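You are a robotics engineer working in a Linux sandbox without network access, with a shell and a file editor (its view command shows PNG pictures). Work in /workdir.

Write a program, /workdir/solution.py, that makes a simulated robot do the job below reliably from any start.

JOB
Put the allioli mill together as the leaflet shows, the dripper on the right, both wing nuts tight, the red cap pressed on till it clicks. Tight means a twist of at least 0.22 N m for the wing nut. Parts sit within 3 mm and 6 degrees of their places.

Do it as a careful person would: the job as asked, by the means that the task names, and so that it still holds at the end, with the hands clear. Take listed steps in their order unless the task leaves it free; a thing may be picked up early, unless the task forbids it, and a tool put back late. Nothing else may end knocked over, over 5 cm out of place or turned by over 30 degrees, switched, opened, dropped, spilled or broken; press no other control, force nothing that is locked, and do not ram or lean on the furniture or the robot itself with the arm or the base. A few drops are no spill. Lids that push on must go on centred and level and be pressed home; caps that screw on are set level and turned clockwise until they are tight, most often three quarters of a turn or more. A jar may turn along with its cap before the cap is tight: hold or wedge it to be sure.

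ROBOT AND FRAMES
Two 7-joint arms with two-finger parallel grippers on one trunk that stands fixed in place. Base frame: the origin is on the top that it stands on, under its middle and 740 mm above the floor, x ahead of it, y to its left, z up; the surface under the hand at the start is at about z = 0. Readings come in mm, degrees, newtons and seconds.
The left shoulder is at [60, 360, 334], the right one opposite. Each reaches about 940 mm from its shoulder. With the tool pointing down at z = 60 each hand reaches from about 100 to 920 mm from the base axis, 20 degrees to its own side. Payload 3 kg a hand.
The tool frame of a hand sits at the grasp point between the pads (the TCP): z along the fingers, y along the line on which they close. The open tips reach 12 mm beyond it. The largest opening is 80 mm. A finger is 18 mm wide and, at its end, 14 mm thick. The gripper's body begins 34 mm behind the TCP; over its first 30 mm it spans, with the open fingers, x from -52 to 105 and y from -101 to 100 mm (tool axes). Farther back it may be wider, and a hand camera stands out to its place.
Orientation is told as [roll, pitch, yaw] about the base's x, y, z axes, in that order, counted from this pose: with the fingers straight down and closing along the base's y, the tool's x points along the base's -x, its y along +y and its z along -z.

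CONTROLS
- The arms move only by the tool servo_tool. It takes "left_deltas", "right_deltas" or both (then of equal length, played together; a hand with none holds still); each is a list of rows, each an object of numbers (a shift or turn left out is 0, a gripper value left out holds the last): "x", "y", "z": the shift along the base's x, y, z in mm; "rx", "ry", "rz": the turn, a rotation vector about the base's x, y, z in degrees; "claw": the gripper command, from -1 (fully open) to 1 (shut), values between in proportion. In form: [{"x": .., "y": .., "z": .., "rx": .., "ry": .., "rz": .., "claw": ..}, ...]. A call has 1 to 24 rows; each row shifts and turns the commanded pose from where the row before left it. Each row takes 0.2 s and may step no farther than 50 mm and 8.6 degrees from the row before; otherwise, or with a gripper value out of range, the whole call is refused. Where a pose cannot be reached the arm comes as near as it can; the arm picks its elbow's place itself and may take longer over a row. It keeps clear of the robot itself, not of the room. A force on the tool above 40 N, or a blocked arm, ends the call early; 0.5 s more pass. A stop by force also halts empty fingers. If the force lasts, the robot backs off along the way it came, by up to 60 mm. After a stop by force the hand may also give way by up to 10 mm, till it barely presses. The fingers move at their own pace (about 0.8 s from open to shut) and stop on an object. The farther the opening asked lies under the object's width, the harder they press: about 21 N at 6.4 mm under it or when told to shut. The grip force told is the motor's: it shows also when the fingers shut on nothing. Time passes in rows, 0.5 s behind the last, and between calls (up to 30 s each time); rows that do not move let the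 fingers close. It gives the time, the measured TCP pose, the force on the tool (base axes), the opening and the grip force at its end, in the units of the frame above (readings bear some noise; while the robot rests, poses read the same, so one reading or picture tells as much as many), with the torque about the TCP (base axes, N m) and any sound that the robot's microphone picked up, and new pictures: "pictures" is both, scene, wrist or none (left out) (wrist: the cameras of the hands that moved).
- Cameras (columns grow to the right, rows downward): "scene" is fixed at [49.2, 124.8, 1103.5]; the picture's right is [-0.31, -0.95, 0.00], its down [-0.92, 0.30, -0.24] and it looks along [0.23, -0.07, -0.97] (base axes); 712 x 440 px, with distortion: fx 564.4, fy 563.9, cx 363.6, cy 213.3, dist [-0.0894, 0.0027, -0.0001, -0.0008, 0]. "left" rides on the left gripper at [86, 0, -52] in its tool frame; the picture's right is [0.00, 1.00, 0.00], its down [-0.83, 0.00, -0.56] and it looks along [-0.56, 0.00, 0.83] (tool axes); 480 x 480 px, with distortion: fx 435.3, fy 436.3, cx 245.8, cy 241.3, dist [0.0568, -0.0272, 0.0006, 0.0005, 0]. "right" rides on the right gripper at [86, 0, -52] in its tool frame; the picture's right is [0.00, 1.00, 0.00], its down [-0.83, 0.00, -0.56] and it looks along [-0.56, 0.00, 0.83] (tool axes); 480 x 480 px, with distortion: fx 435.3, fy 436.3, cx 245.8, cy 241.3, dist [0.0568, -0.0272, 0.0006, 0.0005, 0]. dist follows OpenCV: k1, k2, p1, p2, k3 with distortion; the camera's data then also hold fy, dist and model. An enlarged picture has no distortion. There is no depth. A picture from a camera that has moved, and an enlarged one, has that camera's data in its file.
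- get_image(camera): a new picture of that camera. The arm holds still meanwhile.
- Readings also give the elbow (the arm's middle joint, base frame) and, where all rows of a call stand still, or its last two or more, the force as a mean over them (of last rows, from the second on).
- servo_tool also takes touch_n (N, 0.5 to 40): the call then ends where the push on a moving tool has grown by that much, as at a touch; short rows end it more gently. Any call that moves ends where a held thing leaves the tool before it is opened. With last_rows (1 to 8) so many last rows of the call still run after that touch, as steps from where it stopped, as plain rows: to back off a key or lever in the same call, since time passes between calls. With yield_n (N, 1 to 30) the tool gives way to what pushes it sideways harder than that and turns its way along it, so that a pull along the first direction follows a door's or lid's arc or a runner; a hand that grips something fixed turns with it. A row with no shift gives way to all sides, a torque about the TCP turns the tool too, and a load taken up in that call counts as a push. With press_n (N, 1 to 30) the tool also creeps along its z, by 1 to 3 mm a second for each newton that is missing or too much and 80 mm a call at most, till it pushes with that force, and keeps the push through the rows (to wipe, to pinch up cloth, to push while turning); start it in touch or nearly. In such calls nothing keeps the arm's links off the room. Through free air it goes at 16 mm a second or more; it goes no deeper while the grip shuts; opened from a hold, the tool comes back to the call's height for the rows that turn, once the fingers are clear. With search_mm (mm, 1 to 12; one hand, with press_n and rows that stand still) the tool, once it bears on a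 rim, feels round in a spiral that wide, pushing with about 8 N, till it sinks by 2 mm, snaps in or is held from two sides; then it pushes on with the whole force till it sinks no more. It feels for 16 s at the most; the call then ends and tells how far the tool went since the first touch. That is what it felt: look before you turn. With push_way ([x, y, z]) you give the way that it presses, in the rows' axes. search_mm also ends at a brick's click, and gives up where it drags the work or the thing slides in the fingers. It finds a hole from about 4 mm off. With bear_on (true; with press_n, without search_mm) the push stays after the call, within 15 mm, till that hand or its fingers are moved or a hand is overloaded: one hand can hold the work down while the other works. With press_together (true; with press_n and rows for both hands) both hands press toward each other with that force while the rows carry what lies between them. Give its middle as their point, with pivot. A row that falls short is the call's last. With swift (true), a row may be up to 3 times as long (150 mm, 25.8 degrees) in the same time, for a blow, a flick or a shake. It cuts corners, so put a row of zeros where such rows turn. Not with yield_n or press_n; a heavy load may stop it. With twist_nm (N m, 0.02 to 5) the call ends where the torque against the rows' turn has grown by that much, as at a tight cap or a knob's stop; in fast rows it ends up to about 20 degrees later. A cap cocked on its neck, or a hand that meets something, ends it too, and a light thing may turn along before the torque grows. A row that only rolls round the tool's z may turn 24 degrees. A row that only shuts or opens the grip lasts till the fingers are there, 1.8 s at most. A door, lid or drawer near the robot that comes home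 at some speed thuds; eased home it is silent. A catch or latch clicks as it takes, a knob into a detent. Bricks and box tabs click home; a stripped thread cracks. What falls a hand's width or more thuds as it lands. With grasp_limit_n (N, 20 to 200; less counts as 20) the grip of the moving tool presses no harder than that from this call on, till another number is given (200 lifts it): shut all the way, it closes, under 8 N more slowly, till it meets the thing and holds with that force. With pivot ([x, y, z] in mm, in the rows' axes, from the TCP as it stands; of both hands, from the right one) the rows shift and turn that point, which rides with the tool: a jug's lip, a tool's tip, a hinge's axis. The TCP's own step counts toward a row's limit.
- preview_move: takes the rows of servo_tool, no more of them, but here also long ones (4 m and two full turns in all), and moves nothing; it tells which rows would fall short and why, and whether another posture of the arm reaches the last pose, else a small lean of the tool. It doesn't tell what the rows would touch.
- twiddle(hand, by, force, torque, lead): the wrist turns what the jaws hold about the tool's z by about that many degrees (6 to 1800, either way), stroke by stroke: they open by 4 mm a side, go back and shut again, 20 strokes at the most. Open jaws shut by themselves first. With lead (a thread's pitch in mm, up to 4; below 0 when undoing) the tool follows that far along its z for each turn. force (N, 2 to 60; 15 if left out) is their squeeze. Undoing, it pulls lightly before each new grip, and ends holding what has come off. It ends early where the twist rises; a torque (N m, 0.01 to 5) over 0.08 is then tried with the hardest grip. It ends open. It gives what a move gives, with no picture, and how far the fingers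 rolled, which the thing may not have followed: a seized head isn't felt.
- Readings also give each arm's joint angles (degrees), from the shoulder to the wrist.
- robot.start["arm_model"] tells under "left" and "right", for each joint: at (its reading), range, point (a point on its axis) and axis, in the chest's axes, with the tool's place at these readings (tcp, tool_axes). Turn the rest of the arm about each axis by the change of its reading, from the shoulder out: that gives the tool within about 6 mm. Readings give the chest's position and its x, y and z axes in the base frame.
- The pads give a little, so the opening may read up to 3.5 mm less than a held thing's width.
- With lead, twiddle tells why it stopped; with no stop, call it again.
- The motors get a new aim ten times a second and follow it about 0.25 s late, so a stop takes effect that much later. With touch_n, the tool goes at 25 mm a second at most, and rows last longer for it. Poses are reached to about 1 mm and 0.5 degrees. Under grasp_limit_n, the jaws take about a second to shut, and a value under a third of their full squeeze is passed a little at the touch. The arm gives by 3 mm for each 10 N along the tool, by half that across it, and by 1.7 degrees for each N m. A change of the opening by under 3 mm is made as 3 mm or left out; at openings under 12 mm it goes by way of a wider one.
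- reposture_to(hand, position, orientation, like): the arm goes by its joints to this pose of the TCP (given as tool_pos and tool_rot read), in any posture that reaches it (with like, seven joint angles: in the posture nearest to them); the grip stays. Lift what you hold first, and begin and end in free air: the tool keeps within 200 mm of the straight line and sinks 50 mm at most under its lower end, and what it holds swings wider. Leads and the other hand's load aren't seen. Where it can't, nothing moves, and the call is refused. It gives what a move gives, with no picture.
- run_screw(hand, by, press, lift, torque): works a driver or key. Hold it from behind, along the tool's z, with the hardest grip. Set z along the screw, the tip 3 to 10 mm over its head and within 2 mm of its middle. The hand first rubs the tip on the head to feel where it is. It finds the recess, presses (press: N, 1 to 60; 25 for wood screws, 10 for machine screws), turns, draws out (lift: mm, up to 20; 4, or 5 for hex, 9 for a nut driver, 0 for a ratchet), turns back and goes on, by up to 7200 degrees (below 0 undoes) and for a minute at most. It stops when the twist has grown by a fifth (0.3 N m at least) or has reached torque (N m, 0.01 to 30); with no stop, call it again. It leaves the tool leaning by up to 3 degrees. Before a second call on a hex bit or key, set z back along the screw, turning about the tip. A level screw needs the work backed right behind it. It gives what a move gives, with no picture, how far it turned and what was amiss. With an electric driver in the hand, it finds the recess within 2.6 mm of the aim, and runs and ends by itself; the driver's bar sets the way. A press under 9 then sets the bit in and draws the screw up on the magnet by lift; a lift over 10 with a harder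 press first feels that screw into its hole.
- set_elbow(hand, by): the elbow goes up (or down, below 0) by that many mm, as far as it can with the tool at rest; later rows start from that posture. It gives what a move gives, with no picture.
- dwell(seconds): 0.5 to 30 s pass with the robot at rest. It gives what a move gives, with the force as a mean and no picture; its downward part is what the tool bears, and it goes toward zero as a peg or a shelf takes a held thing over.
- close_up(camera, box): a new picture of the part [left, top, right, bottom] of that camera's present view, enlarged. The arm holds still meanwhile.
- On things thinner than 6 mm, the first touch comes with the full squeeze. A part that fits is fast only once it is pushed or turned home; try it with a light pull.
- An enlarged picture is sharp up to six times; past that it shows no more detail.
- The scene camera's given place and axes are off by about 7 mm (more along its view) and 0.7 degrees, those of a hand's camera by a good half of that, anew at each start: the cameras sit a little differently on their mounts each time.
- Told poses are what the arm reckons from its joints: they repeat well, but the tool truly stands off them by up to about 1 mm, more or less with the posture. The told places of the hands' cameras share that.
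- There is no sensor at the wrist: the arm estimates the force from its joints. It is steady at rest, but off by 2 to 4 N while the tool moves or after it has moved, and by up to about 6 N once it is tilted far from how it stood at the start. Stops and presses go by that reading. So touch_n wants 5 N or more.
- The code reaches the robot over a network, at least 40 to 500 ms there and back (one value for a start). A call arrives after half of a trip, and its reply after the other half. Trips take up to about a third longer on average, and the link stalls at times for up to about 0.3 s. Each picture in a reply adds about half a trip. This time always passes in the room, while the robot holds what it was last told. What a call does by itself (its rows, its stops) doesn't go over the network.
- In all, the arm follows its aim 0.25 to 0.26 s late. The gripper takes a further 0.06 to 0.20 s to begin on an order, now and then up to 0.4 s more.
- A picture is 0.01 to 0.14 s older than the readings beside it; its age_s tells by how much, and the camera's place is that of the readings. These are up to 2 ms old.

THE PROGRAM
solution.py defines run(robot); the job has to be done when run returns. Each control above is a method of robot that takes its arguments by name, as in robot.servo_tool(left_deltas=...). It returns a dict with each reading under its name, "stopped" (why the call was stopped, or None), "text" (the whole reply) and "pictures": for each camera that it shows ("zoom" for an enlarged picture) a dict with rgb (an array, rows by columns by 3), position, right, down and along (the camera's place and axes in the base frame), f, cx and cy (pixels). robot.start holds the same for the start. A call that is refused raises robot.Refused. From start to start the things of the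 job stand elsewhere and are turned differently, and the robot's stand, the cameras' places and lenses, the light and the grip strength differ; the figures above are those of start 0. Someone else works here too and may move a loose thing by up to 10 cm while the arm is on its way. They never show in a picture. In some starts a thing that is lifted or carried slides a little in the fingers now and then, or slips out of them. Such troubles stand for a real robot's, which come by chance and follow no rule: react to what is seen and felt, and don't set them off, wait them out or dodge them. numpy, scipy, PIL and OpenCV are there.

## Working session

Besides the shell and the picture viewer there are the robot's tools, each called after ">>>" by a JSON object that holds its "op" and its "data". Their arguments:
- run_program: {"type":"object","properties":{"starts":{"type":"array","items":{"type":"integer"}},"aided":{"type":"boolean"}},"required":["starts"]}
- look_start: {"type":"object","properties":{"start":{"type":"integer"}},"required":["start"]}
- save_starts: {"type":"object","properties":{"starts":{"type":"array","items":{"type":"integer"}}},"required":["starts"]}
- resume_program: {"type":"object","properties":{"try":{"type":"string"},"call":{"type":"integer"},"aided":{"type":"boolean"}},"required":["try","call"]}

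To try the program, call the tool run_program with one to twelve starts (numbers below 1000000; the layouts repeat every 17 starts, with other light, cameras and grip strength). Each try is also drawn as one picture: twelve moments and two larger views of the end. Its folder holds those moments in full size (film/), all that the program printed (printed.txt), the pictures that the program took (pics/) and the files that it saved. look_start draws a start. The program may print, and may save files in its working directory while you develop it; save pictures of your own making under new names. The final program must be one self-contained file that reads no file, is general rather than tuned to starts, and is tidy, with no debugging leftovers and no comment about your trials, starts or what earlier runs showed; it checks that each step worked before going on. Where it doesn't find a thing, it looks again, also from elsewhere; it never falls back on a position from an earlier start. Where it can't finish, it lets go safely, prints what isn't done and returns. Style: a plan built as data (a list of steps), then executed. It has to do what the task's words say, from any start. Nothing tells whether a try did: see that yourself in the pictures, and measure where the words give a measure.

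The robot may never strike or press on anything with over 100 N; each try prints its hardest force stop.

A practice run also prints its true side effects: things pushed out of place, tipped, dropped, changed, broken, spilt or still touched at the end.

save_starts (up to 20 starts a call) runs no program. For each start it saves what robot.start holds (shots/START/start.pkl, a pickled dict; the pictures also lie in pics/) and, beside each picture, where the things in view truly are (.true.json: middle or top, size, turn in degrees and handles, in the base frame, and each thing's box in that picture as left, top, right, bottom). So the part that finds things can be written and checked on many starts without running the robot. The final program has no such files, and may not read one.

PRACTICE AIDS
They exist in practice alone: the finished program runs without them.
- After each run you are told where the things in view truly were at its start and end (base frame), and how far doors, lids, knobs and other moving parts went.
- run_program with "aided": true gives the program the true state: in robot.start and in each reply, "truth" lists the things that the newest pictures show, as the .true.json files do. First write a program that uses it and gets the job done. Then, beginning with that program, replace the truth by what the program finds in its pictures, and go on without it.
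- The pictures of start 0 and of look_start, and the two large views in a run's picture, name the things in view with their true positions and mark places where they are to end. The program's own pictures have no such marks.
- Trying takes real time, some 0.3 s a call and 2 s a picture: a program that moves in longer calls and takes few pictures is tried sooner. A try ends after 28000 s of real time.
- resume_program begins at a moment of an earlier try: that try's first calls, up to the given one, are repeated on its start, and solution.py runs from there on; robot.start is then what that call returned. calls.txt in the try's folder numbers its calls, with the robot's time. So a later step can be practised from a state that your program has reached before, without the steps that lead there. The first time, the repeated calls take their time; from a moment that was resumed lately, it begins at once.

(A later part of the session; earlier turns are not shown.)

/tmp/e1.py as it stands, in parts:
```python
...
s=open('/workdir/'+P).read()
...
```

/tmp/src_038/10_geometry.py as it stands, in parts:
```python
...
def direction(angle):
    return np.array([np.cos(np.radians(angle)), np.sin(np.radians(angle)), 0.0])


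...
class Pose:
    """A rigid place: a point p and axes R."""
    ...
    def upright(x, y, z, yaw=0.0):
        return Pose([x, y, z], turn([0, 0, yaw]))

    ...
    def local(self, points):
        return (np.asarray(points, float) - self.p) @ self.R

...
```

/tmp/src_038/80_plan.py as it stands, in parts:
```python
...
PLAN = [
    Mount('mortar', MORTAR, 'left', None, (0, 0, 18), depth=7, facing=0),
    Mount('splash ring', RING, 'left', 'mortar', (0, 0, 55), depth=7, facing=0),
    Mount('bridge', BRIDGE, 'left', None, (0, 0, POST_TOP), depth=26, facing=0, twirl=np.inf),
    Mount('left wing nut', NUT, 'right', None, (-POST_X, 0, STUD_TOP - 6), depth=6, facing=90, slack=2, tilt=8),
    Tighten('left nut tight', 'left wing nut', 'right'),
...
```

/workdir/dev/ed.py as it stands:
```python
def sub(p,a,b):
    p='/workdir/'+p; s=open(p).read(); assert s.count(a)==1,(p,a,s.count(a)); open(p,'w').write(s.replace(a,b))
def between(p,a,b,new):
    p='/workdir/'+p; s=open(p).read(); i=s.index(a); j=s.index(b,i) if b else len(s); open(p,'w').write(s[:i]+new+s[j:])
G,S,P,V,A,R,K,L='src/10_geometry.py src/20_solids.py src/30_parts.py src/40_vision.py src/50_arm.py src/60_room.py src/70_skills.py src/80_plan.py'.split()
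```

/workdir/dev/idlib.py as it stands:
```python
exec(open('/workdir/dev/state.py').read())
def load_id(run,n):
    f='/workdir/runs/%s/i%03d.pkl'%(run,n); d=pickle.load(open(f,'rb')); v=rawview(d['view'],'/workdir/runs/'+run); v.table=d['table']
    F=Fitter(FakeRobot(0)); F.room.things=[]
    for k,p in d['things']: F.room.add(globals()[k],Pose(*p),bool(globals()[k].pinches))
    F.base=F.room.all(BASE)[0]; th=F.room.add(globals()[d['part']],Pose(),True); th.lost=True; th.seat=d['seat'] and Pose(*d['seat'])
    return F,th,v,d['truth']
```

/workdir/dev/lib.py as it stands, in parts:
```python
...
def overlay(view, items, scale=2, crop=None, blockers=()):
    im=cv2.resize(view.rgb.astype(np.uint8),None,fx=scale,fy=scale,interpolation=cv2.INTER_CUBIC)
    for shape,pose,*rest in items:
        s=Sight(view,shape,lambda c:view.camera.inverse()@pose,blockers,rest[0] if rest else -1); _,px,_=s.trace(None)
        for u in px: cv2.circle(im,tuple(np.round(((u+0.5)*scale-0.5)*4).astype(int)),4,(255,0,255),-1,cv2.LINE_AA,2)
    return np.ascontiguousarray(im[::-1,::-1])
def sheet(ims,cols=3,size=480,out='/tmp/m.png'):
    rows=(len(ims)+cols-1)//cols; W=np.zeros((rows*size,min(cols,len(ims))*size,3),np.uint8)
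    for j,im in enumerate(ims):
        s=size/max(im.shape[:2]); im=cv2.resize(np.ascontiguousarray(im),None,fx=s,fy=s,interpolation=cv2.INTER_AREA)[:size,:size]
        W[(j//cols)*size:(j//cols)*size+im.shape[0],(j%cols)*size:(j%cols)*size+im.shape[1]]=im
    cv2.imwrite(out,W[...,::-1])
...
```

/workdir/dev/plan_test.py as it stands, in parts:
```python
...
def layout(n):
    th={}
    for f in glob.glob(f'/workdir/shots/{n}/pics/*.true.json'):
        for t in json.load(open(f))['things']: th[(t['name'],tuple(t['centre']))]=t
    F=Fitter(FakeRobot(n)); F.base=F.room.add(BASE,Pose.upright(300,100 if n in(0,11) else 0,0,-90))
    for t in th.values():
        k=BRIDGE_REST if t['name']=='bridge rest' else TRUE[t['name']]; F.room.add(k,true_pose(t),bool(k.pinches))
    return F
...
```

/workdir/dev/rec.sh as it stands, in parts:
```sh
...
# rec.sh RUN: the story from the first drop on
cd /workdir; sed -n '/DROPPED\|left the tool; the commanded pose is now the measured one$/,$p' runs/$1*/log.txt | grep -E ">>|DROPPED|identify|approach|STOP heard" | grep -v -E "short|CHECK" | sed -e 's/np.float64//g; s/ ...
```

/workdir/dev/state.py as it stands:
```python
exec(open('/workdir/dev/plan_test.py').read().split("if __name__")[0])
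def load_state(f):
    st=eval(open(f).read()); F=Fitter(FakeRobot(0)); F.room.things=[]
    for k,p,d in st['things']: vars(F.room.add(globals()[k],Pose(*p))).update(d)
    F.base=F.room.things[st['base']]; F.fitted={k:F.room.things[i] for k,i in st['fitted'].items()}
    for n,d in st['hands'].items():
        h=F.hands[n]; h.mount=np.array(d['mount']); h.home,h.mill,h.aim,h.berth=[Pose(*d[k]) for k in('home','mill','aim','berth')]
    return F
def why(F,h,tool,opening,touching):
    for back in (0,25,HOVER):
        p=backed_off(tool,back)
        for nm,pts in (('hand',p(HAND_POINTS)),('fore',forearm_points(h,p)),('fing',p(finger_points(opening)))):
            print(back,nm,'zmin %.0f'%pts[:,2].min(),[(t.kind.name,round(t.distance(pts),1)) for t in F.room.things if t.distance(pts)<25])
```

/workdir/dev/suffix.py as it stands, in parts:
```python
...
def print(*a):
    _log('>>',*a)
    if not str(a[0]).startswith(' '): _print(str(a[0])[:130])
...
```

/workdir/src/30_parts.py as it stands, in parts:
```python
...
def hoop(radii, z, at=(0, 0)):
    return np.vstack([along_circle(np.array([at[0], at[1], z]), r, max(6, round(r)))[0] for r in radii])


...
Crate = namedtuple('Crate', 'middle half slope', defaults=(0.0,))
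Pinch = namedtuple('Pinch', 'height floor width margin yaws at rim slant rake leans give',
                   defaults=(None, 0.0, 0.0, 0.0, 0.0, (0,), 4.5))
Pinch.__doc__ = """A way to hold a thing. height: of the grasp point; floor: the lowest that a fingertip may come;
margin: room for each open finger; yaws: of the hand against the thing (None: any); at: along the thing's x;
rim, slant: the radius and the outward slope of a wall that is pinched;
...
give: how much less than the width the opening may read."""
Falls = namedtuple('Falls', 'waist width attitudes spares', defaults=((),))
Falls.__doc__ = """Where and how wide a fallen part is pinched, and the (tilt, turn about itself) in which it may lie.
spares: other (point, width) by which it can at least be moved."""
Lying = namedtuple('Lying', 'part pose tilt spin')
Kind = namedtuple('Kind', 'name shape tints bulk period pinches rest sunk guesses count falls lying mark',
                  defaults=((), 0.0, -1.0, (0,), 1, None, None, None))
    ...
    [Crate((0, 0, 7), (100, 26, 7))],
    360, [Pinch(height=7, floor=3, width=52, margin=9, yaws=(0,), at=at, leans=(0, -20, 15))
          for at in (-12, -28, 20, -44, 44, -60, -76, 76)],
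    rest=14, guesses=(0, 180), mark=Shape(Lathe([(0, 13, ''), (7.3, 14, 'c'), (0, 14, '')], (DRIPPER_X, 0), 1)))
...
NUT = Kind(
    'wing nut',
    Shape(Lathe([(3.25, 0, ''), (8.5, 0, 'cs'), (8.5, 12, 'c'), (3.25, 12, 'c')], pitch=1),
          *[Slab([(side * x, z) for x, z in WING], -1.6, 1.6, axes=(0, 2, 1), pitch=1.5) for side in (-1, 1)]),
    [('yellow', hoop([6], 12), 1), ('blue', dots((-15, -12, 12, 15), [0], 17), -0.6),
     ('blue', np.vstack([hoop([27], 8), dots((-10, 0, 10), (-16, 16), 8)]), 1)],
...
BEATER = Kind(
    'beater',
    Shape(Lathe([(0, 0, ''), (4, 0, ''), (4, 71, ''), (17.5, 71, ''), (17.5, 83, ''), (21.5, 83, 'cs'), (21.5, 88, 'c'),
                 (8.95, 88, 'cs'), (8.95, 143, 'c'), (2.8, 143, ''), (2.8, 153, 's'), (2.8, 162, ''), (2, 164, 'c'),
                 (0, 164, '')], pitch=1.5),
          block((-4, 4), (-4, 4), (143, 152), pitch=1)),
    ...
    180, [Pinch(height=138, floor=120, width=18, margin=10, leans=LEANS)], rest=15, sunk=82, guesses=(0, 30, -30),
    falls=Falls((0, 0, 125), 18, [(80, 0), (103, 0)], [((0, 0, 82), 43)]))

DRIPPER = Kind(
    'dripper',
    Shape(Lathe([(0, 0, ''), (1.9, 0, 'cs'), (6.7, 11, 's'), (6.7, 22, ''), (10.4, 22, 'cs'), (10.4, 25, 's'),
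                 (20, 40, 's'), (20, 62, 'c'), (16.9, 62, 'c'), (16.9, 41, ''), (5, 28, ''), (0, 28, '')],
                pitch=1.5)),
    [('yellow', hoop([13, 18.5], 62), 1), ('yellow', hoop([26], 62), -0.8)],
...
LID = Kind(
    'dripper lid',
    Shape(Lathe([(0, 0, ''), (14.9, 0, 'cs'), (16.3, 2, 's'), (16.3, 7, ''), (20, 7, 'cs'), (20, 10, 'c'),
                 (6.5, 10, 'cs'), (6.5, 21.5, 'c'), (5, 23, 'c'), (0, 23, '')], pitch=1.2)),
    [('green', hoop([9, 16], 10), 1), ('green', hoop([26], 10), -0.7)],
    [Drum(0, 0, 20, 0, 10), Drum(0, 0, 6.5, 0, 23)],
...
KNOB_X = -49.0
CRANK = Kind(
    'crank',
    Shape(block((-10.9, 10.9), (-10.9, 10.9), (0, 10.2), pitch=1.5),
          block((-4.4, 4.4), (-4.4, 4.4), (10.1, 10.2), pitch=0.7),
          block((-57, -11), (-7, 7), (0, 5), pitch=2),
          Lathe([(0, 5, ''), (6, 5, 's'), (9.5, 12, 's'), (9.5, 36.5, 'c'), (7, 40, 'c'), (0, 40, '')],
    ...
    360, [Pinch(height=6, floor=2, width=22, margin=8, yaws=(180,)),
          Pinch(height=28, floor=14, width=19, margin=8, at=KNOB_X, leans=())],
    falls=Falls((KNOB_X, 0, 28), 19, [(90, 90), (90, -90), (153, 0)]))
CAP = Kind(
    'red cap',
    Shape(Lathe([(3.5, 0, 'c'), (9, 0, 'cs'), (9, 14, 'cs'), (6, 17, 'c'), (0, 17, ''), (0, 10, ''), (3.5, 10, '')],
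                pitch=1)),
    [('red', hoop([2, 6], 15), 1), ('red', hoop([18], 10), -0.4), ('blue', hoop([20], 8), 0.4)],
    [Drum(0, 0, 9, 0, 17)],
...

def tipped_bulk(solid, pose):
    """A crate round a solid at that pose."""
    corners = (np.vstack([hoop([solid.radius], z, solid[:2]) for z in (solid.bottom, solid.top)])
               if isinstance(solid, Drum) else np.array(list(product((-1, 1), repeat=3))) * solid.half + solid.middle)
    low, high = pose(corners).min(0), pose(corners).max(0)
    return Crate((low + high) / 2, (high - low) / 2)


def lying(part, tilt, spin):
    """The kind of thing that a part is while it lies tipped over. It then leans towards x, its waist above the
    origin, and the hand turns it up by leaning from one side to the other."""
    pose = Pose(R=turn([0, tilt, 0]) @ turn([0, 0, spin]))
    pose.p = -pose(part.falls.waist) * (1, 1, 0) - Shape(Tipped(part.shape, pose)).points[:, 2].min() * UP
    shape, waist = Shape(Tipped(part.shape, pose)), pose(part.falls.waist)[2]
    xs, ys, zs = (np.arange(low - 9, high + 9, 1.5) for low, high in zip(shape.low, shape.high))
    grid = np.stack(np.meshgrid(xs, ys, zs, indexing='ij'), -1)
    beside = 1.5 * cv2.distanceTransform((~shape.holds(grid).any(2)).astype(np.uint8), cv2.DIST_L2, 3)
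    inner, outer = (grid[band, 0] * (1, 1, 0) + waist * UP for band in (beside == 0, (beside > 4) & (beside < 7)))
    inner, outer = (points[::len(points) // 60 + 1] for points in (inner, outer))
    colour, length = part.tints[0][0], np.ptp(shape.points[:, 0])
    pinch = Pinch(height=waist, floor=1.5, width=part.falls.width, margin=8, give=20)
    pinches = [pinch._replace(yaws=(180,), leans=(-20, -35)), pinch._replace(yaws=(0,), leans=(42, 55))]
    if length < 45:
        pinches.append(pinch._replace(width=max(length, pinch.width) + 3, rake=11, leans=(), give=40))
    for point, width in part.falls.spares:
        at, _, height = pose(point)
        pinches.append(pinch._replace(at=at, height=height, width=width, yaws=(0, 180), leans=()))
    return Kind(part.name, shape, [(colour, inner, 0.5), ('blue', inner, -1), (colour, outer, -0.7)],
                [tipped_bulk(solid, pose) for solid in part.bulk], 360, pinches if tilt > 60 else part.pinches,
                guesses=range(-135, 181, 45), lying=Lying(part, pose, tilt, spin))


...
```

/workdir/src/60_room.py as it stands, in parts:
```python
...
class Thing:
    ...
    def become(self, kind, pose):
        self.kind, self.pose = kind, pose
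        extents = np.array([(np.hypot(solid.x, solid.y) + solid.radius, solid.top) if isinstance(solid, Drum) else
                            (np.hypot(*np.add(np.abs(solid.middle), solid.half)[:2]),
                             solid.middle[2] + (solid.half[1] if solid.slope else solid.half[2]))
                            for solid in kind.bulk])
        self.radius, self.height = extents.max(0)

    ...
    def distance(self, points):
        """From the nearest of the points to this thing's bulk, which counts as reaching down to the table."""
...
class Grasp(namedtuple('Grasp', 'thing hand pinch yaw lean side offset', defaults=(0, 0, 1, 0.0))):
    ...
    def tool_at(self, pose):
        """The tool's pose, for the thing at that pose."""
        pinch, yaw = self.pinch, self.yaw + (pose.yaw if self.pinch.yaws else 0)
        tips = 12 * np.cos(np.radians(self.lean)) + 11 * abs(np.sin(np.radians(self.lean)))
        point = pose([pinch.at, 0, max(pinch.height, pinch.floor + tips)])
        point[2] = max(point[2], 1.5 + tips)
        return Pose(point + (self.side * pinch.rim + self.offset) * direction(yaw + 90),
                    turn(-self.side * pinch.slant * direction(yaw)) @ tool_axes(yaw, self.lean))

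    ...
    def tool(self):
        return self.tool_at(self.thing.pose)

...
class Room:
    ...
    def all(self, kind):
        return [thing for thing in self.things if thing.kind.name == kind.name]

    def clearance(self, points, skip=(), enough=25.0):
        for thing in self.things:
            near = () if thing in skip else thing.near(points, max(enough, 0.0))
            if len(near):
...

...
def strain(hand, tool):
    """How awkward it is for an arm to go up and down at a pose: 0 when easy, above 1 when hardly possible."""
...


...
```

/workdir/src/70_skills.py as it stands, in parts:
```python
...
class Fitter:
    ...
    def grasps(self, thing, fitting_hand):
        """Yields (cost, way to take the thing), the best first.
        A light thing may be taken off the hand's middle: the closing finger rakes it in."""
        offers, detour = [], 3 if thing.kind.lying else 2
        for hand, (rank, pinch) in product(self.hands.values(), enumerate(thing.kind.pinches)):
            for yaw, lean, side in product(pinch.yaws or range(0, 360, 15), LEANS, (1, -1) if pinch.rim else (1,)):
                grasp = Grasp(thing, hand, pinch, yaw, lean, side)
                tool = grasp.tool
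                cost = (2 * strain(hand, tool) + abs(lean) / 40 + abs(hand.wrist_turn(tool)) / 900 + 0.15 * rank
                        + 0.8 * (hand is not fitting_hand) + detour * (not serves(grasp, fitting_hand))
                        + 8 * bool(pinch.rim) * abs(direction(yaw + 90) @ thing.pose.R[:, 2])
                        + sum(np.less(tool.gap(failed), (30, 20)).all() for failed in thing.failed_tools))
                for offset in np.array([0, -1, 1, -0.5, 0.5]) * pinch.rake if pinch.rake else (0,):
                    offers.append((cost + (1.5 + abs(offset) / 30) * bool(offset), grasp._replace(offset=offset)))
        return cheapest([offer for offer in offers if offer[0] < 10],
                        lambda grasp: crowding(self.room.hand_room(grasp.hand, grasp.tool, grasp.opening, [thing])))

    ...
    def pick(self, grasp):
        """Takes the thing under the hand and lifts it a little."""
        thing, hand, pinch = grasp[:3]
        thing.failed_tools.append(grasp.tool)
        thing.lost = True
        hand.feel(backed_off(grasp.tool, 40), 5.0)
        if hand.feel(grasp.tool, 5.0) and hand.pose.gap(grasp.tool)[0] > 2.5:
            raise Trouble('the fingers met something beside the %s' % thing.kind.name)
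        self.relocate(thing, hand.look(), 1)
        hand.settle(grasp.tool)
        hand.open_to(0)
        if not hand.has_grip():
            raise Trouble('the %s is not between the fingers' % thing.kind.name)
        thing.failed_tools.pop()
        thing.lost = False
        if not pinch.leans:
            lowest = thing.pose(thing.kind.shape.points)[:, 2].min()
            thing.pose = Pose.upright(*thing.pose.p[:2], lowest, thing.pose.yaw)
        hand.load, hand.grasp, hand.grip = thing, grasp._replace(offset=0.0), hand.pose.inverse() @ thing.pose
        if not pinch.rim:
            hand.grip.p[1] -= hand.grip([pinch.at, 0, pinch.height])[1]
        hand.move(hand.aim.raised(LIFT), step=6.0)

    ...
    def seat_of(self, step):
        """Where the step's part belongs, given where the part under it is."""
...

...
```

```bash
cd /workdir && for r in 225 228; do echo == $r; sed -n '/>> dripper$/,$p' runs/041_start$r/log.txt | sed 's/np.float64//g' | grep -v "fit f" | cut -c1-230 | head -26; done; cat dev/show.sh dev/mont.py | head -30
```

```text
== 225
[377   788] >> dripper
[379   792]     servo r 12  [380.1, -299.6, 409.9] [0.2, 33.9, 0.1] F [-1.9, 0.5, -1.0] Mz 0.07 op 38.1 [4, -19, 4, 125, 5, 107, 6]  
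[380   793]     servo r 1  [380.3, -300.2, 410.1] [0.1, 34.0, 0.1] F [-1.3, 0.6, -0.5] Mz 0.05 op 79.4   
[383   794]     servo r 1  [380.3, -300.2, 410.0] [0.1, 34.0, 0.2] F [-1.3, 0.6, -0.4] Mz 0.06 op 55.6   
[384   797]     servo r 12  [430.5, -217.0, 133.5] [-0.2, 0.1, 60.1] F [-1.3, 1.3, 1.9] Mz -0.09 op 55.6 [15, -2, 6, 157, 0, 25, -39]  
[384   797]  approach ('dripper', 'right', None, 'pinch', 0, 'yaw', 60, 'lean', 0, 'open', 56, 'room 25.0 strain 0.00') 1.5s
[386   799]     servo r 5 {'touch_n': 8.0} [431.0, -215.3, 113.3] [-0.2, 0.1, 60.1] F [-1.5, -0.4, 1.9] Mz 0.0 op 55.6   
[387   802]     servo r 9 {'touch_n': 8.0} [430.9, -215.6, 73.2] [-0.2, 0.1, 60.1] F [-1.3, 0.0, 2.0] Mz 0.07 op 55.6 [15, 10, 5, 156, -4, 14, -36]  
[389   802]     servo r 1  [430.7, -215.7, 73.3] [-0.2, 0.1, 60.1] F [-1.4, 0.0, 2.1] Mz 0.07 op 55.6   
[390   803]     servo r 1  [429.9, -215.4, 72.8] [0.1, -0.3, 60.1] F [-1.1, 1.1, 1.5] Mz 0.03 op 55.6   
[391   805]     servo r 1  [429.9, -215.4, 72.8] [0.4, -0.1, 60.1] F [-0.7, 1.2, 1.1] Mz 0.0 op 39.9   
[392   806]     servo r 3  [430.3, -214.9, 84.3] [0.4, -0.1, 60.1] F [-0.9, 1.6, 0.0] Mz -0.12 op 39.9   
[394   808]     servo r 19  [430.7, -215.4, 204.6] [0.1, -0.5, 60.1] F [1.2, 0.7, 0.2] Mz -0.24 op 11.9 [14, -14, 7, 155, 4, 38, -41] STOP stopped in row 6 (right hand): the held thing left the tool; the commanded pose is now the 
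[394   808] >> dripper: the right hand was stopped: stopped in row 6 (right hand): the held thing left the tool; the commanded pose is now the measured one
[394   808]   RECOVER; last text: ['stopped in row 6 (right hand): the held thing left the tool; the commanded pose is now the measured one']
[395   808]     servo r 1  [430.5, -215.5, 204.4] [0.2, -0.4, 60.0] F [0.1, 0.0, -0.3] Mz -0.21 op 0.0   
[397   812]     servo r 12  [380.6, -299.8, 410.5] [-0.2, 34.0, -0.1] F [-2.4, -0.4, -2.7] Mz -0.07 op 0.0 [0, -19, 6, 125, 5, 108, 6]  
[398   813]     servo r 1  [380.7, -299.8, 410.4] [-0.2, 34.0, -0.1] F [-2.4, -0.3, -2.7] Mz -0.07 op 79.4   
[399   813]   identify i172 dripper ((66, 0), [188.6, -76.6, 0.3], 123, 3, 0.88) 12s true []
[400   813]   identify i173 dripper ((66, 0), [188.4, -75.3, 0.7], 123, 2, 0.98) 10s true []
[400   813] >> dripper: the dripper is out of reach
[400   813]   RECOVER; last text: []
[401   836]     servo r 1  [380.7, -299.8, 410.4] [-0.2, 34.0, -0.1] F [-2.4, -0.4, -2.8] Mz -0.09 op 79.4   
[402   836] >> dripper: the dripper is out of reach
[402   836]   RECOVER; last text: []
[403   837]     servo r 1  [380.7, -299.8, 410.4] [-0.2, 34.0, -0.1] F [-2.4, -0.3, -2.8] Mz -0.07 op 79.4   
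== 228
[262   494] >> dripper
[264   498]     servo r 13  [381.8, -299.8, 409.7] [-0.2, 34.2, -0.2] F [1.4, 0.8, 0.7] Mz -0.05 op 38.2 [6, -18, 1, 125, 4, 108, 8]  
[265   500]     servo r 1  [381.8, -299.7, 409.6] [-0.3, 34.3, -0.1] F [1.4, 0.8, 0.5] Mz -0.05 op 79.5   
[268   502]     servo r 1  [381.8, -299.7, 409.5] [-0.3, 34.3, -0.1] F [1.6, 0.7, 0.6] Mz -0.05 op 55.7   
[269   504]     servo r 11  [454.7, -182.9, 133.0] [0.0, 0.3, 44.8] F [-1.6, 0.5, 0.9] Mz 0.01 op 55.7 [16, 3, 8, 150, -1, 27, -20]  
[269   504]  approach ('dripper', 'right', None, 'pinch', 0, 'yaw', 45, 'lean', 0, 'open', 56, 'room 25.0 strain 0.00') 1.9s
[271   506]     servo r 5 {'touch_n': 8.0} [455.6, -182.4, 112.7] [0.0, 0.2, 44.8] F [-1.6, -0.8, 0.8] Mz 0.21 op 55.7   
[272   509]     servo r 8 {'touch_n': 8.0} [455.3, -181.8, 73.7] [0.1, -0.2, 44.8] F [-0.2, 0.3, -0.8] Mz 0.22 op 55.7   
[274   510]     servo r 1  [454.7, -182.9, 72.7] [0.1, -0.2, 44.8] F [0.0, 0.1, -1.1] Mz 0.2 op 55.7   
[275   512]     servo r 1  [454.8, -182.9, 72.8] [0.1, -0.2, 45.2] F [0.2, 0.5, 0.4] Mz 0.19 op 39.8   
[276   513]     servo r 3  [454.5, -183.2, 84.9] [0.1, -0.2, 45.2] F [-0.2, 1.0, -1.4] Mz -0.05 op 39.8   
[278   515]     servo r 19  [455.0, -182.9, 185.0] [-0.1, 0.0, 45.2] F [-2.4, 0.1, -2.3] Mz -0.07 op 0.0 [15, -5, 9, 150, 1, 36, -22] STOP stopped in row 5 (right hand): the held thing left the tool; the commanded pose is now the 
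[278   515] >> dripper: the right hand was stopped: stopped in row 5 (right hand): the held thing left the tool; the commanded pose is now the measured one
[278   515]   RECOVER; last text: ['stopped in row 5 (right hand): the held thing left the tool; the commanded pose is now the measured one']
[279   516]     servo r 1  [455.1, -182.9, 184.7] [-0.1, 0.0, 45.2] F [-2.6, 0.1, -2.3] Mz -0.06 op 0.0   
[281   518]     servo r 11  [381.1, -300.2, 410.6] [0.0, 33.8, 0.1] F [-0.5, 0.7, -1.7] Mz -0.09 op 0.0 [4, -19, 3, 125, 5, 107, 7]  
[282   520]     servo r 1  [381.2, -300.1, 410.4] [0.0, 33.9, 0.1] F [-0.6, 0.6, -1.8] Mz -0.1 op 80.0   
[283   520]   identify i116 dripper ((180, 0), [360.6, -134.4, 0.2], -27, 0, 0.94) 16s true []
[284   520]   identify i117 dripper ((180, 0), [361.1, -134.3, 0.9], -53, 0, 0.96) 15s true []
[284   520] >> dripper: the dripper is out of reach
[284   520]   RECOVER; last text: []
[285   546]     servo r 1  [381.2, -300.1, 410.4] [0.0, 33.9, 0.1] F [-0.4, 0.7, -2.0] Mz -0.1 op 80.0   
[286   546] >> dripper: the dripper is out of reach
[286   546]   RECOVER; last text: []
[287   552]     servo r 1  [381.2, -300.1, 410.4] [0.0, 33.9, 0.1] F [-0.5, 0.7, -1.8] Mz -0.09 op 80.0   
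[288   552] >> dripper: the dripper is out of reach
#!/bin/bash
# show.sh run [from-pattern]
cd /workdir/runs/$1*; if [ -n "$2" ]; then sed -n "/$2/,\$p" log.txt; else cat log.txt; fi | sed 's/np.float32//g; s/, /,/g' | cut -c1-${W:-230}
import sys, pickle, numpy as np
from PIL import Image, ImageDraw
def load(p):
    if p.endswith('.pkl'):
        r=pickle.load(open(p,'rb')); pic=list(r['pictures'].values())[0]; return Image.fromarray(pic['rgb'])
    return Image.open(p).convert('RGB')
def mont(paths, out, cols=3, rot=True, size=480):
    n=len(paths); rows=(n+cols-1)//cols
    W=Image.new('RGB',(size*min(cols,n),size*rows))
    for j,p in enumerate(paths):
        im=load(p)
        if rot and im.size[0]==im.size[1]: im=im.rotate(180)
        s=size/max(im.size); im=im.resize((int(im.size[0]*s),int(im.size[1]*s)),Image.LANCZOS)
        ImageDraw.Draw(im).text((3,3),p.split('/')[-1],fill=(255,255,0))
        W.paste(im,((j%cols)*size,(j//cols)*size))
    W.save(out)
if __name__=='__main__':
    a=sys.argv[1:]; size=480; cols=3
    while a[0].startswith('-'):
        if a[0]=='-s': size=int(a[1])
        if a[0]=='-c': cols=int(a[1])
        a=a[2:]
    mont(a,'/tmp/m.png',cols=cols,size=size)
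```

```bash
cd /workdir && cat > /tmp/t2.py <<'E'
exec(open('/workdir/dev/idlib.py').read())
ims=[]
for run,ns in (('041_start225',(172,173)),('041_start228',(116,117))):
    for n in ns:
        F,th,v,tr=load_id(run,n); ims.append(overlay(v,[]))
sheet(ims,2,560)
E
python /tmp/t2.py; for r in runs/0{3,4}*; do n=$(grep -c "was stopped.*held thing left" $r/printed.txt 2>/dev/null); [ "$n" != 0 ] && echo $r $(grep "was stopped.*held thing left" $r/printed.txt | cut -d: -f1 | tr '\n' ','); done; ls -d runs/0{3,4}* | wc -l
```

```text
runs/030_start122 right wing nut,
runs/034_start135 right wing nut,
runs/035_start135 right wing nut,right wing nut,
runs/038_start206 right wing nut,
runs/038_start211 bridge,crank,crank,
runs/038_start212 beater,
runs/039_start208 mortar,
runs/040_start216 right wing nut,
runs/041_start221 crank,
runs/041_start223 crank,
runs/041_start225 left wing nut,dripper,
runs/041_start228 dripper,
runs/041_start230 left wing nut,
runs/041_start232 crank,
67
```

View /tmp/m.png

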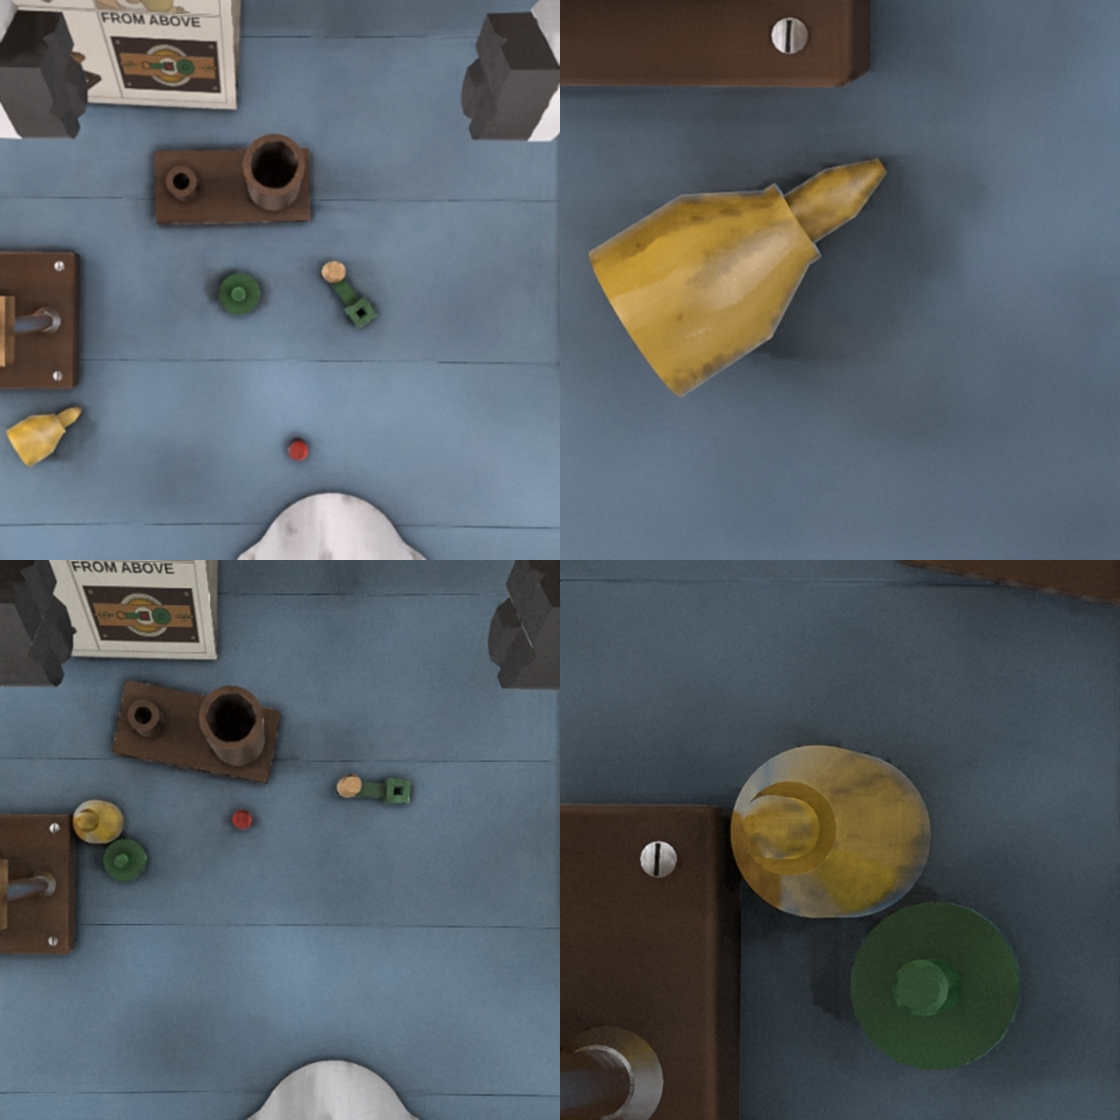

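```bash
cd /workdir && cp -r src /tmp/src_041 && cat > dev/mc.py <<'E'
# how often a fallen part has no grasp: python dev/mc.py N [parts]
exec(open('/workdir/dev/plan_test.py').read().split("if __name__")[0])
import copy
from multiprocessing import Pool
cv2.setNumThreads(1)
_L={}; _K={}
def scene(n,name):
    F=layout(n)
    for step in PLAN:
        if type(step) is not Mount: continue
        c=[t for t in F.room.all(step.kind) if t.loose]
        if not c: return None
        th=c[0]
        if step.name==name: return F,th,step
        th.pose=F.seat_of(step); th.loose=False; F.fitted[step.name]=th
def case(a):
    name,seed=a; rng=np.random.default_rng(seed); n=seed%17; s=scene(n,name)
    if not s: return None
    F,th,step=s; part=th.kind; att=part.falls.attitudes+[None]*(part.sunk<0); att=att[rng.integers(len(att))]
    if (name,att) not in _K: _K[name,att]=lying(part,*att) if att else part
    k=_K[name,att]; p0=th.pose.p+(rng.random()<0.4)*rng.random()*(F.seat_of(step).p-th.pose.p); p0[2]=0
    for _ in range(30):
        p=p0+np.r_[rng.normal(size=2)*70,0]; yaw=rng.random()*360; d=direction(rng.random()*360)
        pts=k.shape.points
        for shift in range(0,40,2):
            pose=Pose.upright(*(p+shift*d),yaw)
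            if F.room.clearance(pose(pts),[th],3)>0.5 and F.room.clearance(pose(pts)*(1,1,0),[th],3)>-3: break
        else: continue
        break
    else: return None
    th.become(k,pose); t=time.time()
    best=[(c,g) for c,g in islice(F.grasps(th,F.hands[step.hand]),60) if c<np.inf and strain(g.hand,g.tool)<1.3 and not(g.hand.name=='left' and g.tool.p[1]<-235 and g.tool.p[0]<300)][:1]
    near=min((o for o in F.room.things if o is not th),key=lambda o:o.distance(pose(pts)))
    return name,seed,att,np.round(pose.p[:2]).tolist(),round(pose.yaw),best and round(best[0][0],1),near.kind.name,round(near.distance(pose(pts))),time.time()-t
if __name__=='__main__':
    N=int(sys.argv[1]); names=sys.argv[2:] or ['right wing nut','beater','dripper','dripper lid','crank','red cap']
    with Pool(2) as P:
        for name in names:
            r=[x for x in P.map(case,[(name,s) for s in range(N)],1) if x]; bad=[x for x in r if x[5]==[]]
            print(name,len(bad),'of',len(r),'t %.1f/%.1f'%(np.mean([x[8] for x in r]),max(x[8] for x in r)),' '.join('%d%s@%d,%d:%s%d'%(x[1],str(x[2] and x[2][0]).join('()'),*x[3],x[6].split()[-1][:4],x[7]) for x in bad),flush=True)
E
OMP_NUM_THREADS=1 OPENBLAS_NUM_THREADS=1 timeout 570 python dev/mc.py 80
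```

```text
Traceback (most recent call last):
  File "/workdir/dev/mc.py", line 39, in <module>
    r=[x for x in P.map(case,[(name,s) for s in range(N)],1) if x]; bad=[x for x in r if x[5]==[]]
                                                                                         ^^^^^^^^
ValueError: The truth value of an empty array is ambiguous. Use `array.size > 0` to check that an array is not empty.
```

```bash
cd /workdir && sed -i 's/if x\[5\]==\[\]\]/if isinstance(x[5],list)]/' dev/mc.py && OMP_NUM_THREADS=1 OPENBLAS_NUM_THREADS=1 timeout 570 python dev/mc.py 80
```

```text
right wing nut 7 of 72 t 2.1/4.0 8(180)@363,-305:hold1 10(180)@316,-125:base1 35(90)@225,1:base2 51(90)@314,-26:base4 54(90)@566,-150:leaf1 57(90)@368,-156:hold1 68(90)@202,84:base15
beater 33 of 72 t 0.1/0.1 0(103)@373,-195:hold2 3(103)@264,-184:cap15 6(80)@474,-137:hold14 7(103)@532,-300:hold26 10(103)@389,7:base5 15(103)@340,-298:hold14 16(103)@524,-174:hold1 21(80)@550,-303:leaf12 24(80)@447,-313:hold1 25(103)@227,-253:cap41 26(103)@366,-195:hold2 28(103)@360,-144:hold3 29(103)@337,-260:lid16 34(80)@434,-165:hold4 43(103)@339,-444:cran53 45(103)@512,-202:hold5 46(103)@351,-157:base1 49(80)@300,-318:cran40 50(103)@363,-113:base1 51(80)@457,-108:hold1 53(103)@357,-399:hold7 57(80)@493,-235:leaf7 60(80)@312,-383:cran14 62(80)@423,-256:hold23 63(80)@375,-106:hold2 69(80)@313,-369:cran3 71(103)@493,-384:hold2 72(103)@283,-328:cran5 74(80)@409,-310:hold1 75(103)@388,-59:base1 76(103)@510,-228:leaf34 77(80)@294,-268:lid2 78(103)@325,-312:hold1
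dripper 51 of 72 t 1.1/4.0 0(180)@455,-108:hold7 2(180)@151,53:mast52 5(180)@483,-19:leaf17 6(90)@481,-98:leaf1 7(180)@391,-215:hold1 10(180)@386,-58:base1 11(66)@406,-63:hold3 12(90)@473,-13:leaf17 15(180)@352,-214:cap3 16(90)@510,-101:leaf3 17(180)@247,-123:lid1 18(180)@492,-61:leaf15 20(180)@517,-210:hold1 21(66)@354,-231:lid7 22(180)@397,8:base12 23(66)@451,-101:leaf1 24(90)@505,-273:hold6 26(180)@445,-119:leaf25 27(66)@314,-377:hold33 29(180)@353,-253:hold2 32(180)@470,-289:leaf1 34(66)@442,-34:hold5 36(90)@284,-129:base5 37(66)@520,-187:hold28 38(66)@443,-167:hold5 39(180)@393,-181:hold13 40(90)@335,-156:base24 41(90)@437,-45:base45 43(90)@336,-363:cran1 45(180)@369,-164:hold5 46(90)@429,-78:hold1 50(180)@387,-38:base2 51(90)@456,-54:leaf11 53(180)@352,-314:hold14 56(90)@388,-205:hold18 57(66)@485,-141:leaf1 59(180)@456,-163:leaf24 60(66)@309,-306:lid10 62(90)@381,-181:hold1 63(90)@416,-40:hold8 66(180)@344,-335:hold6 67(180)@386,-16:base1 68(90)@393,29:base6 69(66)@365,-291:hold1 71(180)@375,-294:lid27 72(180)@282,-271:lid4 73(180)@438,-50:hold1 74(66)@576,-276:leaf2 75(90)@385,-51:base1 76(90)@452,-165:hold16 78(180)@334,-228:cap7
dripper lid 2 of 72 t 1.7/3.5 6(180)@299,-132:base2 51(180)@447,-127:hold1
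crank 12 of 72 t 0.7/4.2 8(153)@252,-562:foot176 15(None)@155,-398:foot1 19(153)@197,-387:cap1 23(90)@163,-343:foot2 25(153)@244,-158:base35 28(153)@145,-203:foot54 43(153)@234,-494:foot121 44(153)@158,-137:base21 70(153)@204,-313:cap1 75(153)@377,-113:base1 76(153)@312,-325:hold34 78(153)@105,-225:foot30
red cap 4 of 72 t 1.7/4.6 10(None)@375,-16:base1 53(None)@132,-426:foot1 74(90)@149,-328:foot2 75(180)@375,-67:base1
```

```bash
cd /workdir && python - <<'E'
exec(open('/workdir/dev/ed.py').read())
sub(P,'''Falls = namedtuple('Falls', 'waist width attitudes spares', defaults=((),))
Falls.__doc__ = """Where and how wide a fallen part is pinched, and the (tilt, turn about itself) in which it may lie.
spares: other (point, width) by which it can at least be moved."""''','''Falls = namedtuple('Falls', 'waist width attitudes')
Falls.__doc__ = """Where and how wide a fallen part is pinched, and the (tilt, turn about itself) in which it may lie."""''')
sub(P,"[(80, 0), (103, 0)], [((0, 0, 82), 43)]))","[(80, 0), (103, 0)]))")
sub(P,"defaults=(None, 0.0, 0.0, 0.0, 0.0, (0,), 4.5))","defaults=(None, (0, 0), 0.0, 0.0, 0.0, (0,), 4.5))")
sub(P,"at: along the thing's x;","at: where on the thing;")
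sub(P,"yaws=(0,), at=at, leans=(0, -20, 15))\n          for at in","yaws=(0,), at=(x, 0), leans=(0, -20, 15))\n          for x in")
sub(P,"at=KNOB_X, leans=()","at=(KNOB_X, 0), leans=()")
sub(R,"pose([pinch.at, 0, max(","pose([*pinch.at, max(")
sub(K,"hand.grip([pinch.at, 0, pinch.height])","hand.grip([*pinch.at, pinch.height])")
between(P,'def tipped_bulk','def lying','''def filling(solid):
    """Points that fill a drum or a crate."""
    if isinstance(solid, Drum):
        heights = np.linspace(solid.bottom, solid.top, int(solid.top - solid.bottom) // 3 + 2)
        return np.vstack([hoop(solid.radius * np.array([0.5, 1]), z, solid[:2]) for z in heights])
    return np.array(list(product(*(np.linspace(-half, half, int(half) + 1) for half in solid.half)))) + solid.middle


def crate_round(points):
    low, high = points.min(0), points.max(0)
    return Crate((low + high) / 2, (high - low) / 2)


def clutches(clouds):
    """Yields pinches from all sides on each of a thing's solids, by which it can at least be moved."""
    whole = np.vstack(clouds)
    for cloud, yaw in product(clouds, range(0, 180, 30)):
        middle = cloud.mean(0)
        x, y, z = Pose.upright(*middle, yaw).local(whole).T
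        between = y[(abs(x) < 11) & (z > -14)]
        width = np.ptp(between)
        if width < min(68, 3.5 * np.ptp(cloud, axis=0)[:2].min()) and z.max() < 32:
            at = middle + (between.max() - width / 2) * direction(yaw + 90)
            yield Pinch(height=at[2], floor=1.5, width=width, margin=5, yaws=(yaw, yaw + 180), at=at[:2],
                        rake=max(0.0, 35 - width / 2), leans=(), give=width)


''')
between(P,"    colour, length = part.tints","    return Kind(part.name, shape","""    colour, clouds = part.tints[0][0], [pose(filling(solid)) for solid in part.bulk]
    pinch = Pinch(height=waist, floor=1.5, width=part.falls.width, margin=8, give=20)
    pinches = [pinch._replace(yaws=(180,), leans=(-20, -35)), pinch._replace(yaws=(0,), leans=(42, 55)),
               *clutches(clouds)]
""")
sub(P,"[tipped_bulk(solid, pose) for solid in part.bulk]","[crate_round(cloud) for cloud in clouds]")
sub(K,"+ 0.15 * rank","+ 0.15 * min(rank, 8)")
E
cat > /tmp/t2.py <<'E'
exec(open('/workdir/dev/lib.py').read())
for p in (NUT,BEATER,DRIPPER,LID,CRANK,CAP):
    for a in p.falls.attitudes:
        k=lying(p,*a); print(p.name,a,len(k.pinches),' '.join('%d,%d,%d/%d:%d'%(*q.at,q.height,q.yaws[0],q.width) for q in k.pinches[2:]))
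E
python /tmp/t2.py;  OMP_NUM_THREADS=1 OPENBLAS_NUM_THREADS=1 timeout 500 python dev/mc.py 60 dripper beater
```

```text
wing nut (90, 72) 14 -7,0,8/0:37 -6,-3,8/30:41 -1,-3,8/60:32 -3,0,8/90:22 -1,3,8/120:32 -6,3,8/150:41 -1,0,8/0:37 -1,0,8/30:41 -1,0,8/60:33 -3,0,8/90:22 -1,0,8/120:33 -1,0,8/150:41
wing nut (90, 90) 14 -7,0,8/0:38 -6,-3,8/30:41 -1,-3,8/60:32 -3,0,8/90:22 -1,3,8/120:32 -6,3,8/150:41 -1,0,8/0:38 -1,0,8/30:41 -1,0,8/60:32 -3,0,8/90:22 -1,0,8/120:32 -1,0,8/150:41
wing nut (90, 108) 14 -7,0,8/0:37 -6,-3,8/30:41 -1,-3,8/60:32 -2,0,8/90:22 -1,3,8/120:32 -6,3,8/150:41 -1,0,8/0:37 -1,0,8/30:41 -1,0,8/60:33 -3,0,8/90:21 -1,0,8/120:33 -1,0,8/150:41
wing nut (125, 90) 14 -6,0,10/0:37 -5,-2,10/30:41 -1,-2,10/60:32 -4,0,10/90:24 -1,2,10/120:32 -5,2,10/150:41 0,0,6/0:37 0,0,6/30:41 0,0,6/60:31 -4,0,6/90:24 0,0,6/120:31 0,0,6/150:41
wing nut (180, 90) 8 0,0,15/0:38 0,0,15/30:34 0,0,15/60:16 0,0,15/90:17 0,0,15/120:16 0,0,15/150:34
beater (80, 0) 15 -88,0,12/0:31 -88,0,12/30:47 -88,0,12/150:47 -44,0,20/0:42 -44,0,20/30:46 -44,0,20/150:46 -9,0,26/0:17 -9,0,26/30:31 -9,0,26/150:31 22,0,32/0:17 20,2,32/30:24 20,-2,32/150:24 32,0,34/0:9
beater (103, 0) 5 -87,0,32/0:31 -87,0,32/30:47 -87,0,32/150:47
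dripper (66, 0) 8 -8,0,18/0:40 -8,0,18/30:53 -9,0,18/60:58 -15,0,18/90:67 -9,0,18/120:58 -8,0,18/150:53
dripper (90, 0) 11 -40,0,20/0:13 -35,-7,20/30:39 -35,7,20/150:39 -9,0,20/0:40 -9,0,20/30:54 -11,1,20/60:59 -20,0,20/90:62 -11,-1,20/120:59 -9,0,20/150:54
dripper (180, 0) 8 0,0,51/0:40 0,0,51/30:39 0,0,51/60:39 0,0,51/90:40 0,0,51/120:39 0,0,51/150:39
dripper lid (140, 0) 11 -2,0,17/0:40 -2,0,17/30:40 -2,0,17/60:38 -2,0,17/90:37 -2,0,17/120:38 -2,0,17/150:40 -1,1,12/60:38 -2,0,12/90:37 -1,-1,12/120:38
dripper lid (180, 0) 8 0,0,18/0:40 0,0,18/30:39 0,0,18/60:39 0,0,18/90:40 0,0,18/120:39 0,0,18/150:39
crank (90, 90) 10 -23,49,10/60:19 -23,49,10/90:10 -23,48,10/120:21 -25,18,10/120:18 -11,1,10/60:51 -7,0,10/90:40 -7,0,10/120:44 -7,0,10/150:33
crank (90, -90) 10 -23,-48,10/60:21 -23,-49,10/90:10 -23,-49,10/120:19 -25,-18,10/60:18 -7,0,10/30:33 -7,0,10/60:44 -7,0,10/90:40 -11,-1,10/120:51
crank (153, 0) 15 -54,0,12/0:22 -54,0,12/30:31 -46,-4,12/60:48 -46,4,12/120:48 -54,0,12/150:31 -28,0,27/0:14 -28,1,27/30:34 -28,-1,27/150:34 -3,0,20/0:18 -3,0,20/30:27 -14,6,20/60:55 -14,-6,20/120:55 -3,0,20/150:27
red cap (90, 0) 8 -1,0,9/0:17 -1,0,9/30:23 -1,0,9/60:23 -1,0,9/90:17 -1,0,9/120:23 -1,0,9/150:23
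red cap (180, 0) 8 0,0,8/0:17 0,0,8/30:17 0,0,8/60:17 0,0,8/90:17 0,0,8/120:17 0,0,8/150:17
dripper 3 of 54 t 1.8/3.6 24(90)@505,-273:hold6 27(66)@314,-377:hold33 38(66)@443,-167:hold5
beater 10 of 54 t 1.6/6.1 3(103)@264,-184:cap15 5(103)@385,-162:hold1 7(103)@532,-300:hold26 15(103)@340,-298:hold14 16(103)@524,-174:hold1 25(103)@227,-253:cap41 32(103)@481,-378:hold1 45(103)@512,-202:hold5 46(103)@351,-157:base1 53(103)@357,-399:hold7
```

```bash
cd /workdir && python - <<'E'
exec(open('/workdir/dev/ed.py').read())
between(P,'def clutches','def lying','''def clutches(clouds):
    """Yields pinches from all sides on each of a thing's solids, by which it can at least be moved."""
    for cloud, yaw in product(clouds, range(0, 180, 30)):
        frame = Pose.upright(*cloud.mean(0), yaw)
        x, y, z = frame.local(np.vstack(clouds)).T
        rise = max(0.0, z[abs(x) < 26].max() - 30)
        between = y[(abs(x) < 11) & (z > rise - 11)]
        if rise < 8 and np.ptp(between) < 68:
            middle, width = frame([0, (between.min() + between.max()) / 2, rise]), np.ptp(between)
            yield Pinch(height=middle[2], floor=1.5, width=width, margin=5, yaws=(yaw, yaw + 180), at=middle[:2],
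                        rake=min(20.0, 35 - width / 2), leans=(), give=width)


''')
E
python /tmp/t2.py | grep -E "beater|dripper \(|crank" | cut -c1-330;  OMP_NUM_THREADS=1 OPENBLAS_NUM_THREADS=1 timeout 560 python dev/mc.py 80 dripper beater crank
```

```text
beater (80, 0) 21 -88,0,12/0:31 -88,0,12/30:47 -88,0,12/150:47 -44,0,20/0:42 -44,0,20/30:46 -44,0,20/150:46 -9,0,26/0:17 -9,0,26/30:31 -9,0,26/150:31 22,0,32/0:17 20,2,32/30:24 13,4,32/60:50 13,-4,32/120:50 20,-2,32/150:24 32,0,34/0:9 29,4,34/30:21 19,7,34/60:43 19,-7,34/120:43 29,-4,34/150:21
beater (103, 0) 19 -87,0,32/0:31 -87,0,32/30:47 -87,0,32/150:47 -44,0,23/0:42 -44,0,23/30:46 -44,0,23/150:46 -9,0,14/0:17 -9,0,14/30:30 -9,0,14/150:30 21,0,7/0:17 20,2,7/30:24 20,-2,7/150:24 32,0,5/0:9 29,4,5/30:21 20,6,9/60:41 20,-6,9/120:41 29,-4,5/150:21
dripper (66, 0) 11 -36,0,9/0:40 -32,-7,10/30:40 -32,7,10/150:40 -8,0,18/0:40 -8,0,18/30:53 -8,0,18/60:56 -14,0,18/90:64 -8,0,18/120:56 -8,0,18/150:53
dripper (90, 0) 14 -40,0,20/0:13 -35,-7,20/30:39 -22,-10,20/60:67 -20,0,20/90:62 -22,10,20/120:67 -35,7,20/150:39 -9,0,20/0:40 -9,0,20/30:54 -11,1,20/60:59 -20,0,20/90:62 -11,-1,20/120:59 -9,0,20/150:54
dripper (180, 0) 8 0,0,51/0:13 0,0,51/30:13 0,0,51/60:13 0,0,51/90:13 0,0,51/120:13 0,0,51/150:13
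crank (90, 90) 15 -23,49,10/60:19 -23,49,10/90:10 -23,48,10/120:21 -26,42,10/150:39 -21,12,10/30:63 -8,9,10/60:55 -8,19,10/90:40 -25,18,10/120:18 -23,22,10/150:56 -11,1,10/60:51 -7,0,10/90:40 -7,0,10/120:44 -7,0,10/150:33
crank (90, -90) 15 -26,-42,10/30:39 -23,-48,10/60:21 -23,-49,10/90:10 -23,-49,10/120:19 -23,-22,10/30:56 -25,-18,10/60:18 -8,-19,10/90:40 -8,-9,10/120:55 -21,-12,10/150:63 -7,0,10/30:33 -7,0,10/60:44 -7,0,10/90:40 -11,-1,10/120:51
crank (153, 0) 18 -54,0,12/0:22 -54,0,12/30:31 -46,-4,13/60:48 -46,4,13/120:48 -54,0,12/150:31 -28,0,27/0:14 -28,1,27/30:34 -27,0,27/60:59 -23,0,27/90:64 -27,0,27/120:59 -28,-1,27/150:34 -3,0,20/0:18 -4,1,20/30:25 -14,6,20/60:54 -14,-6,20/120:54 -4,-1,20/150:25
dripper 1 of 72 t 2.5/7.3 24(90)@505,-273:hold6
beater 3 of 72 t 3.5/9.2 15(103)@340,-298:hold14 46(103)@351,-157:base1 63(80)@375,-106:hold2
crank 1 of 72 t 1.4/6.3 15(None)@155,-398:foot1
```

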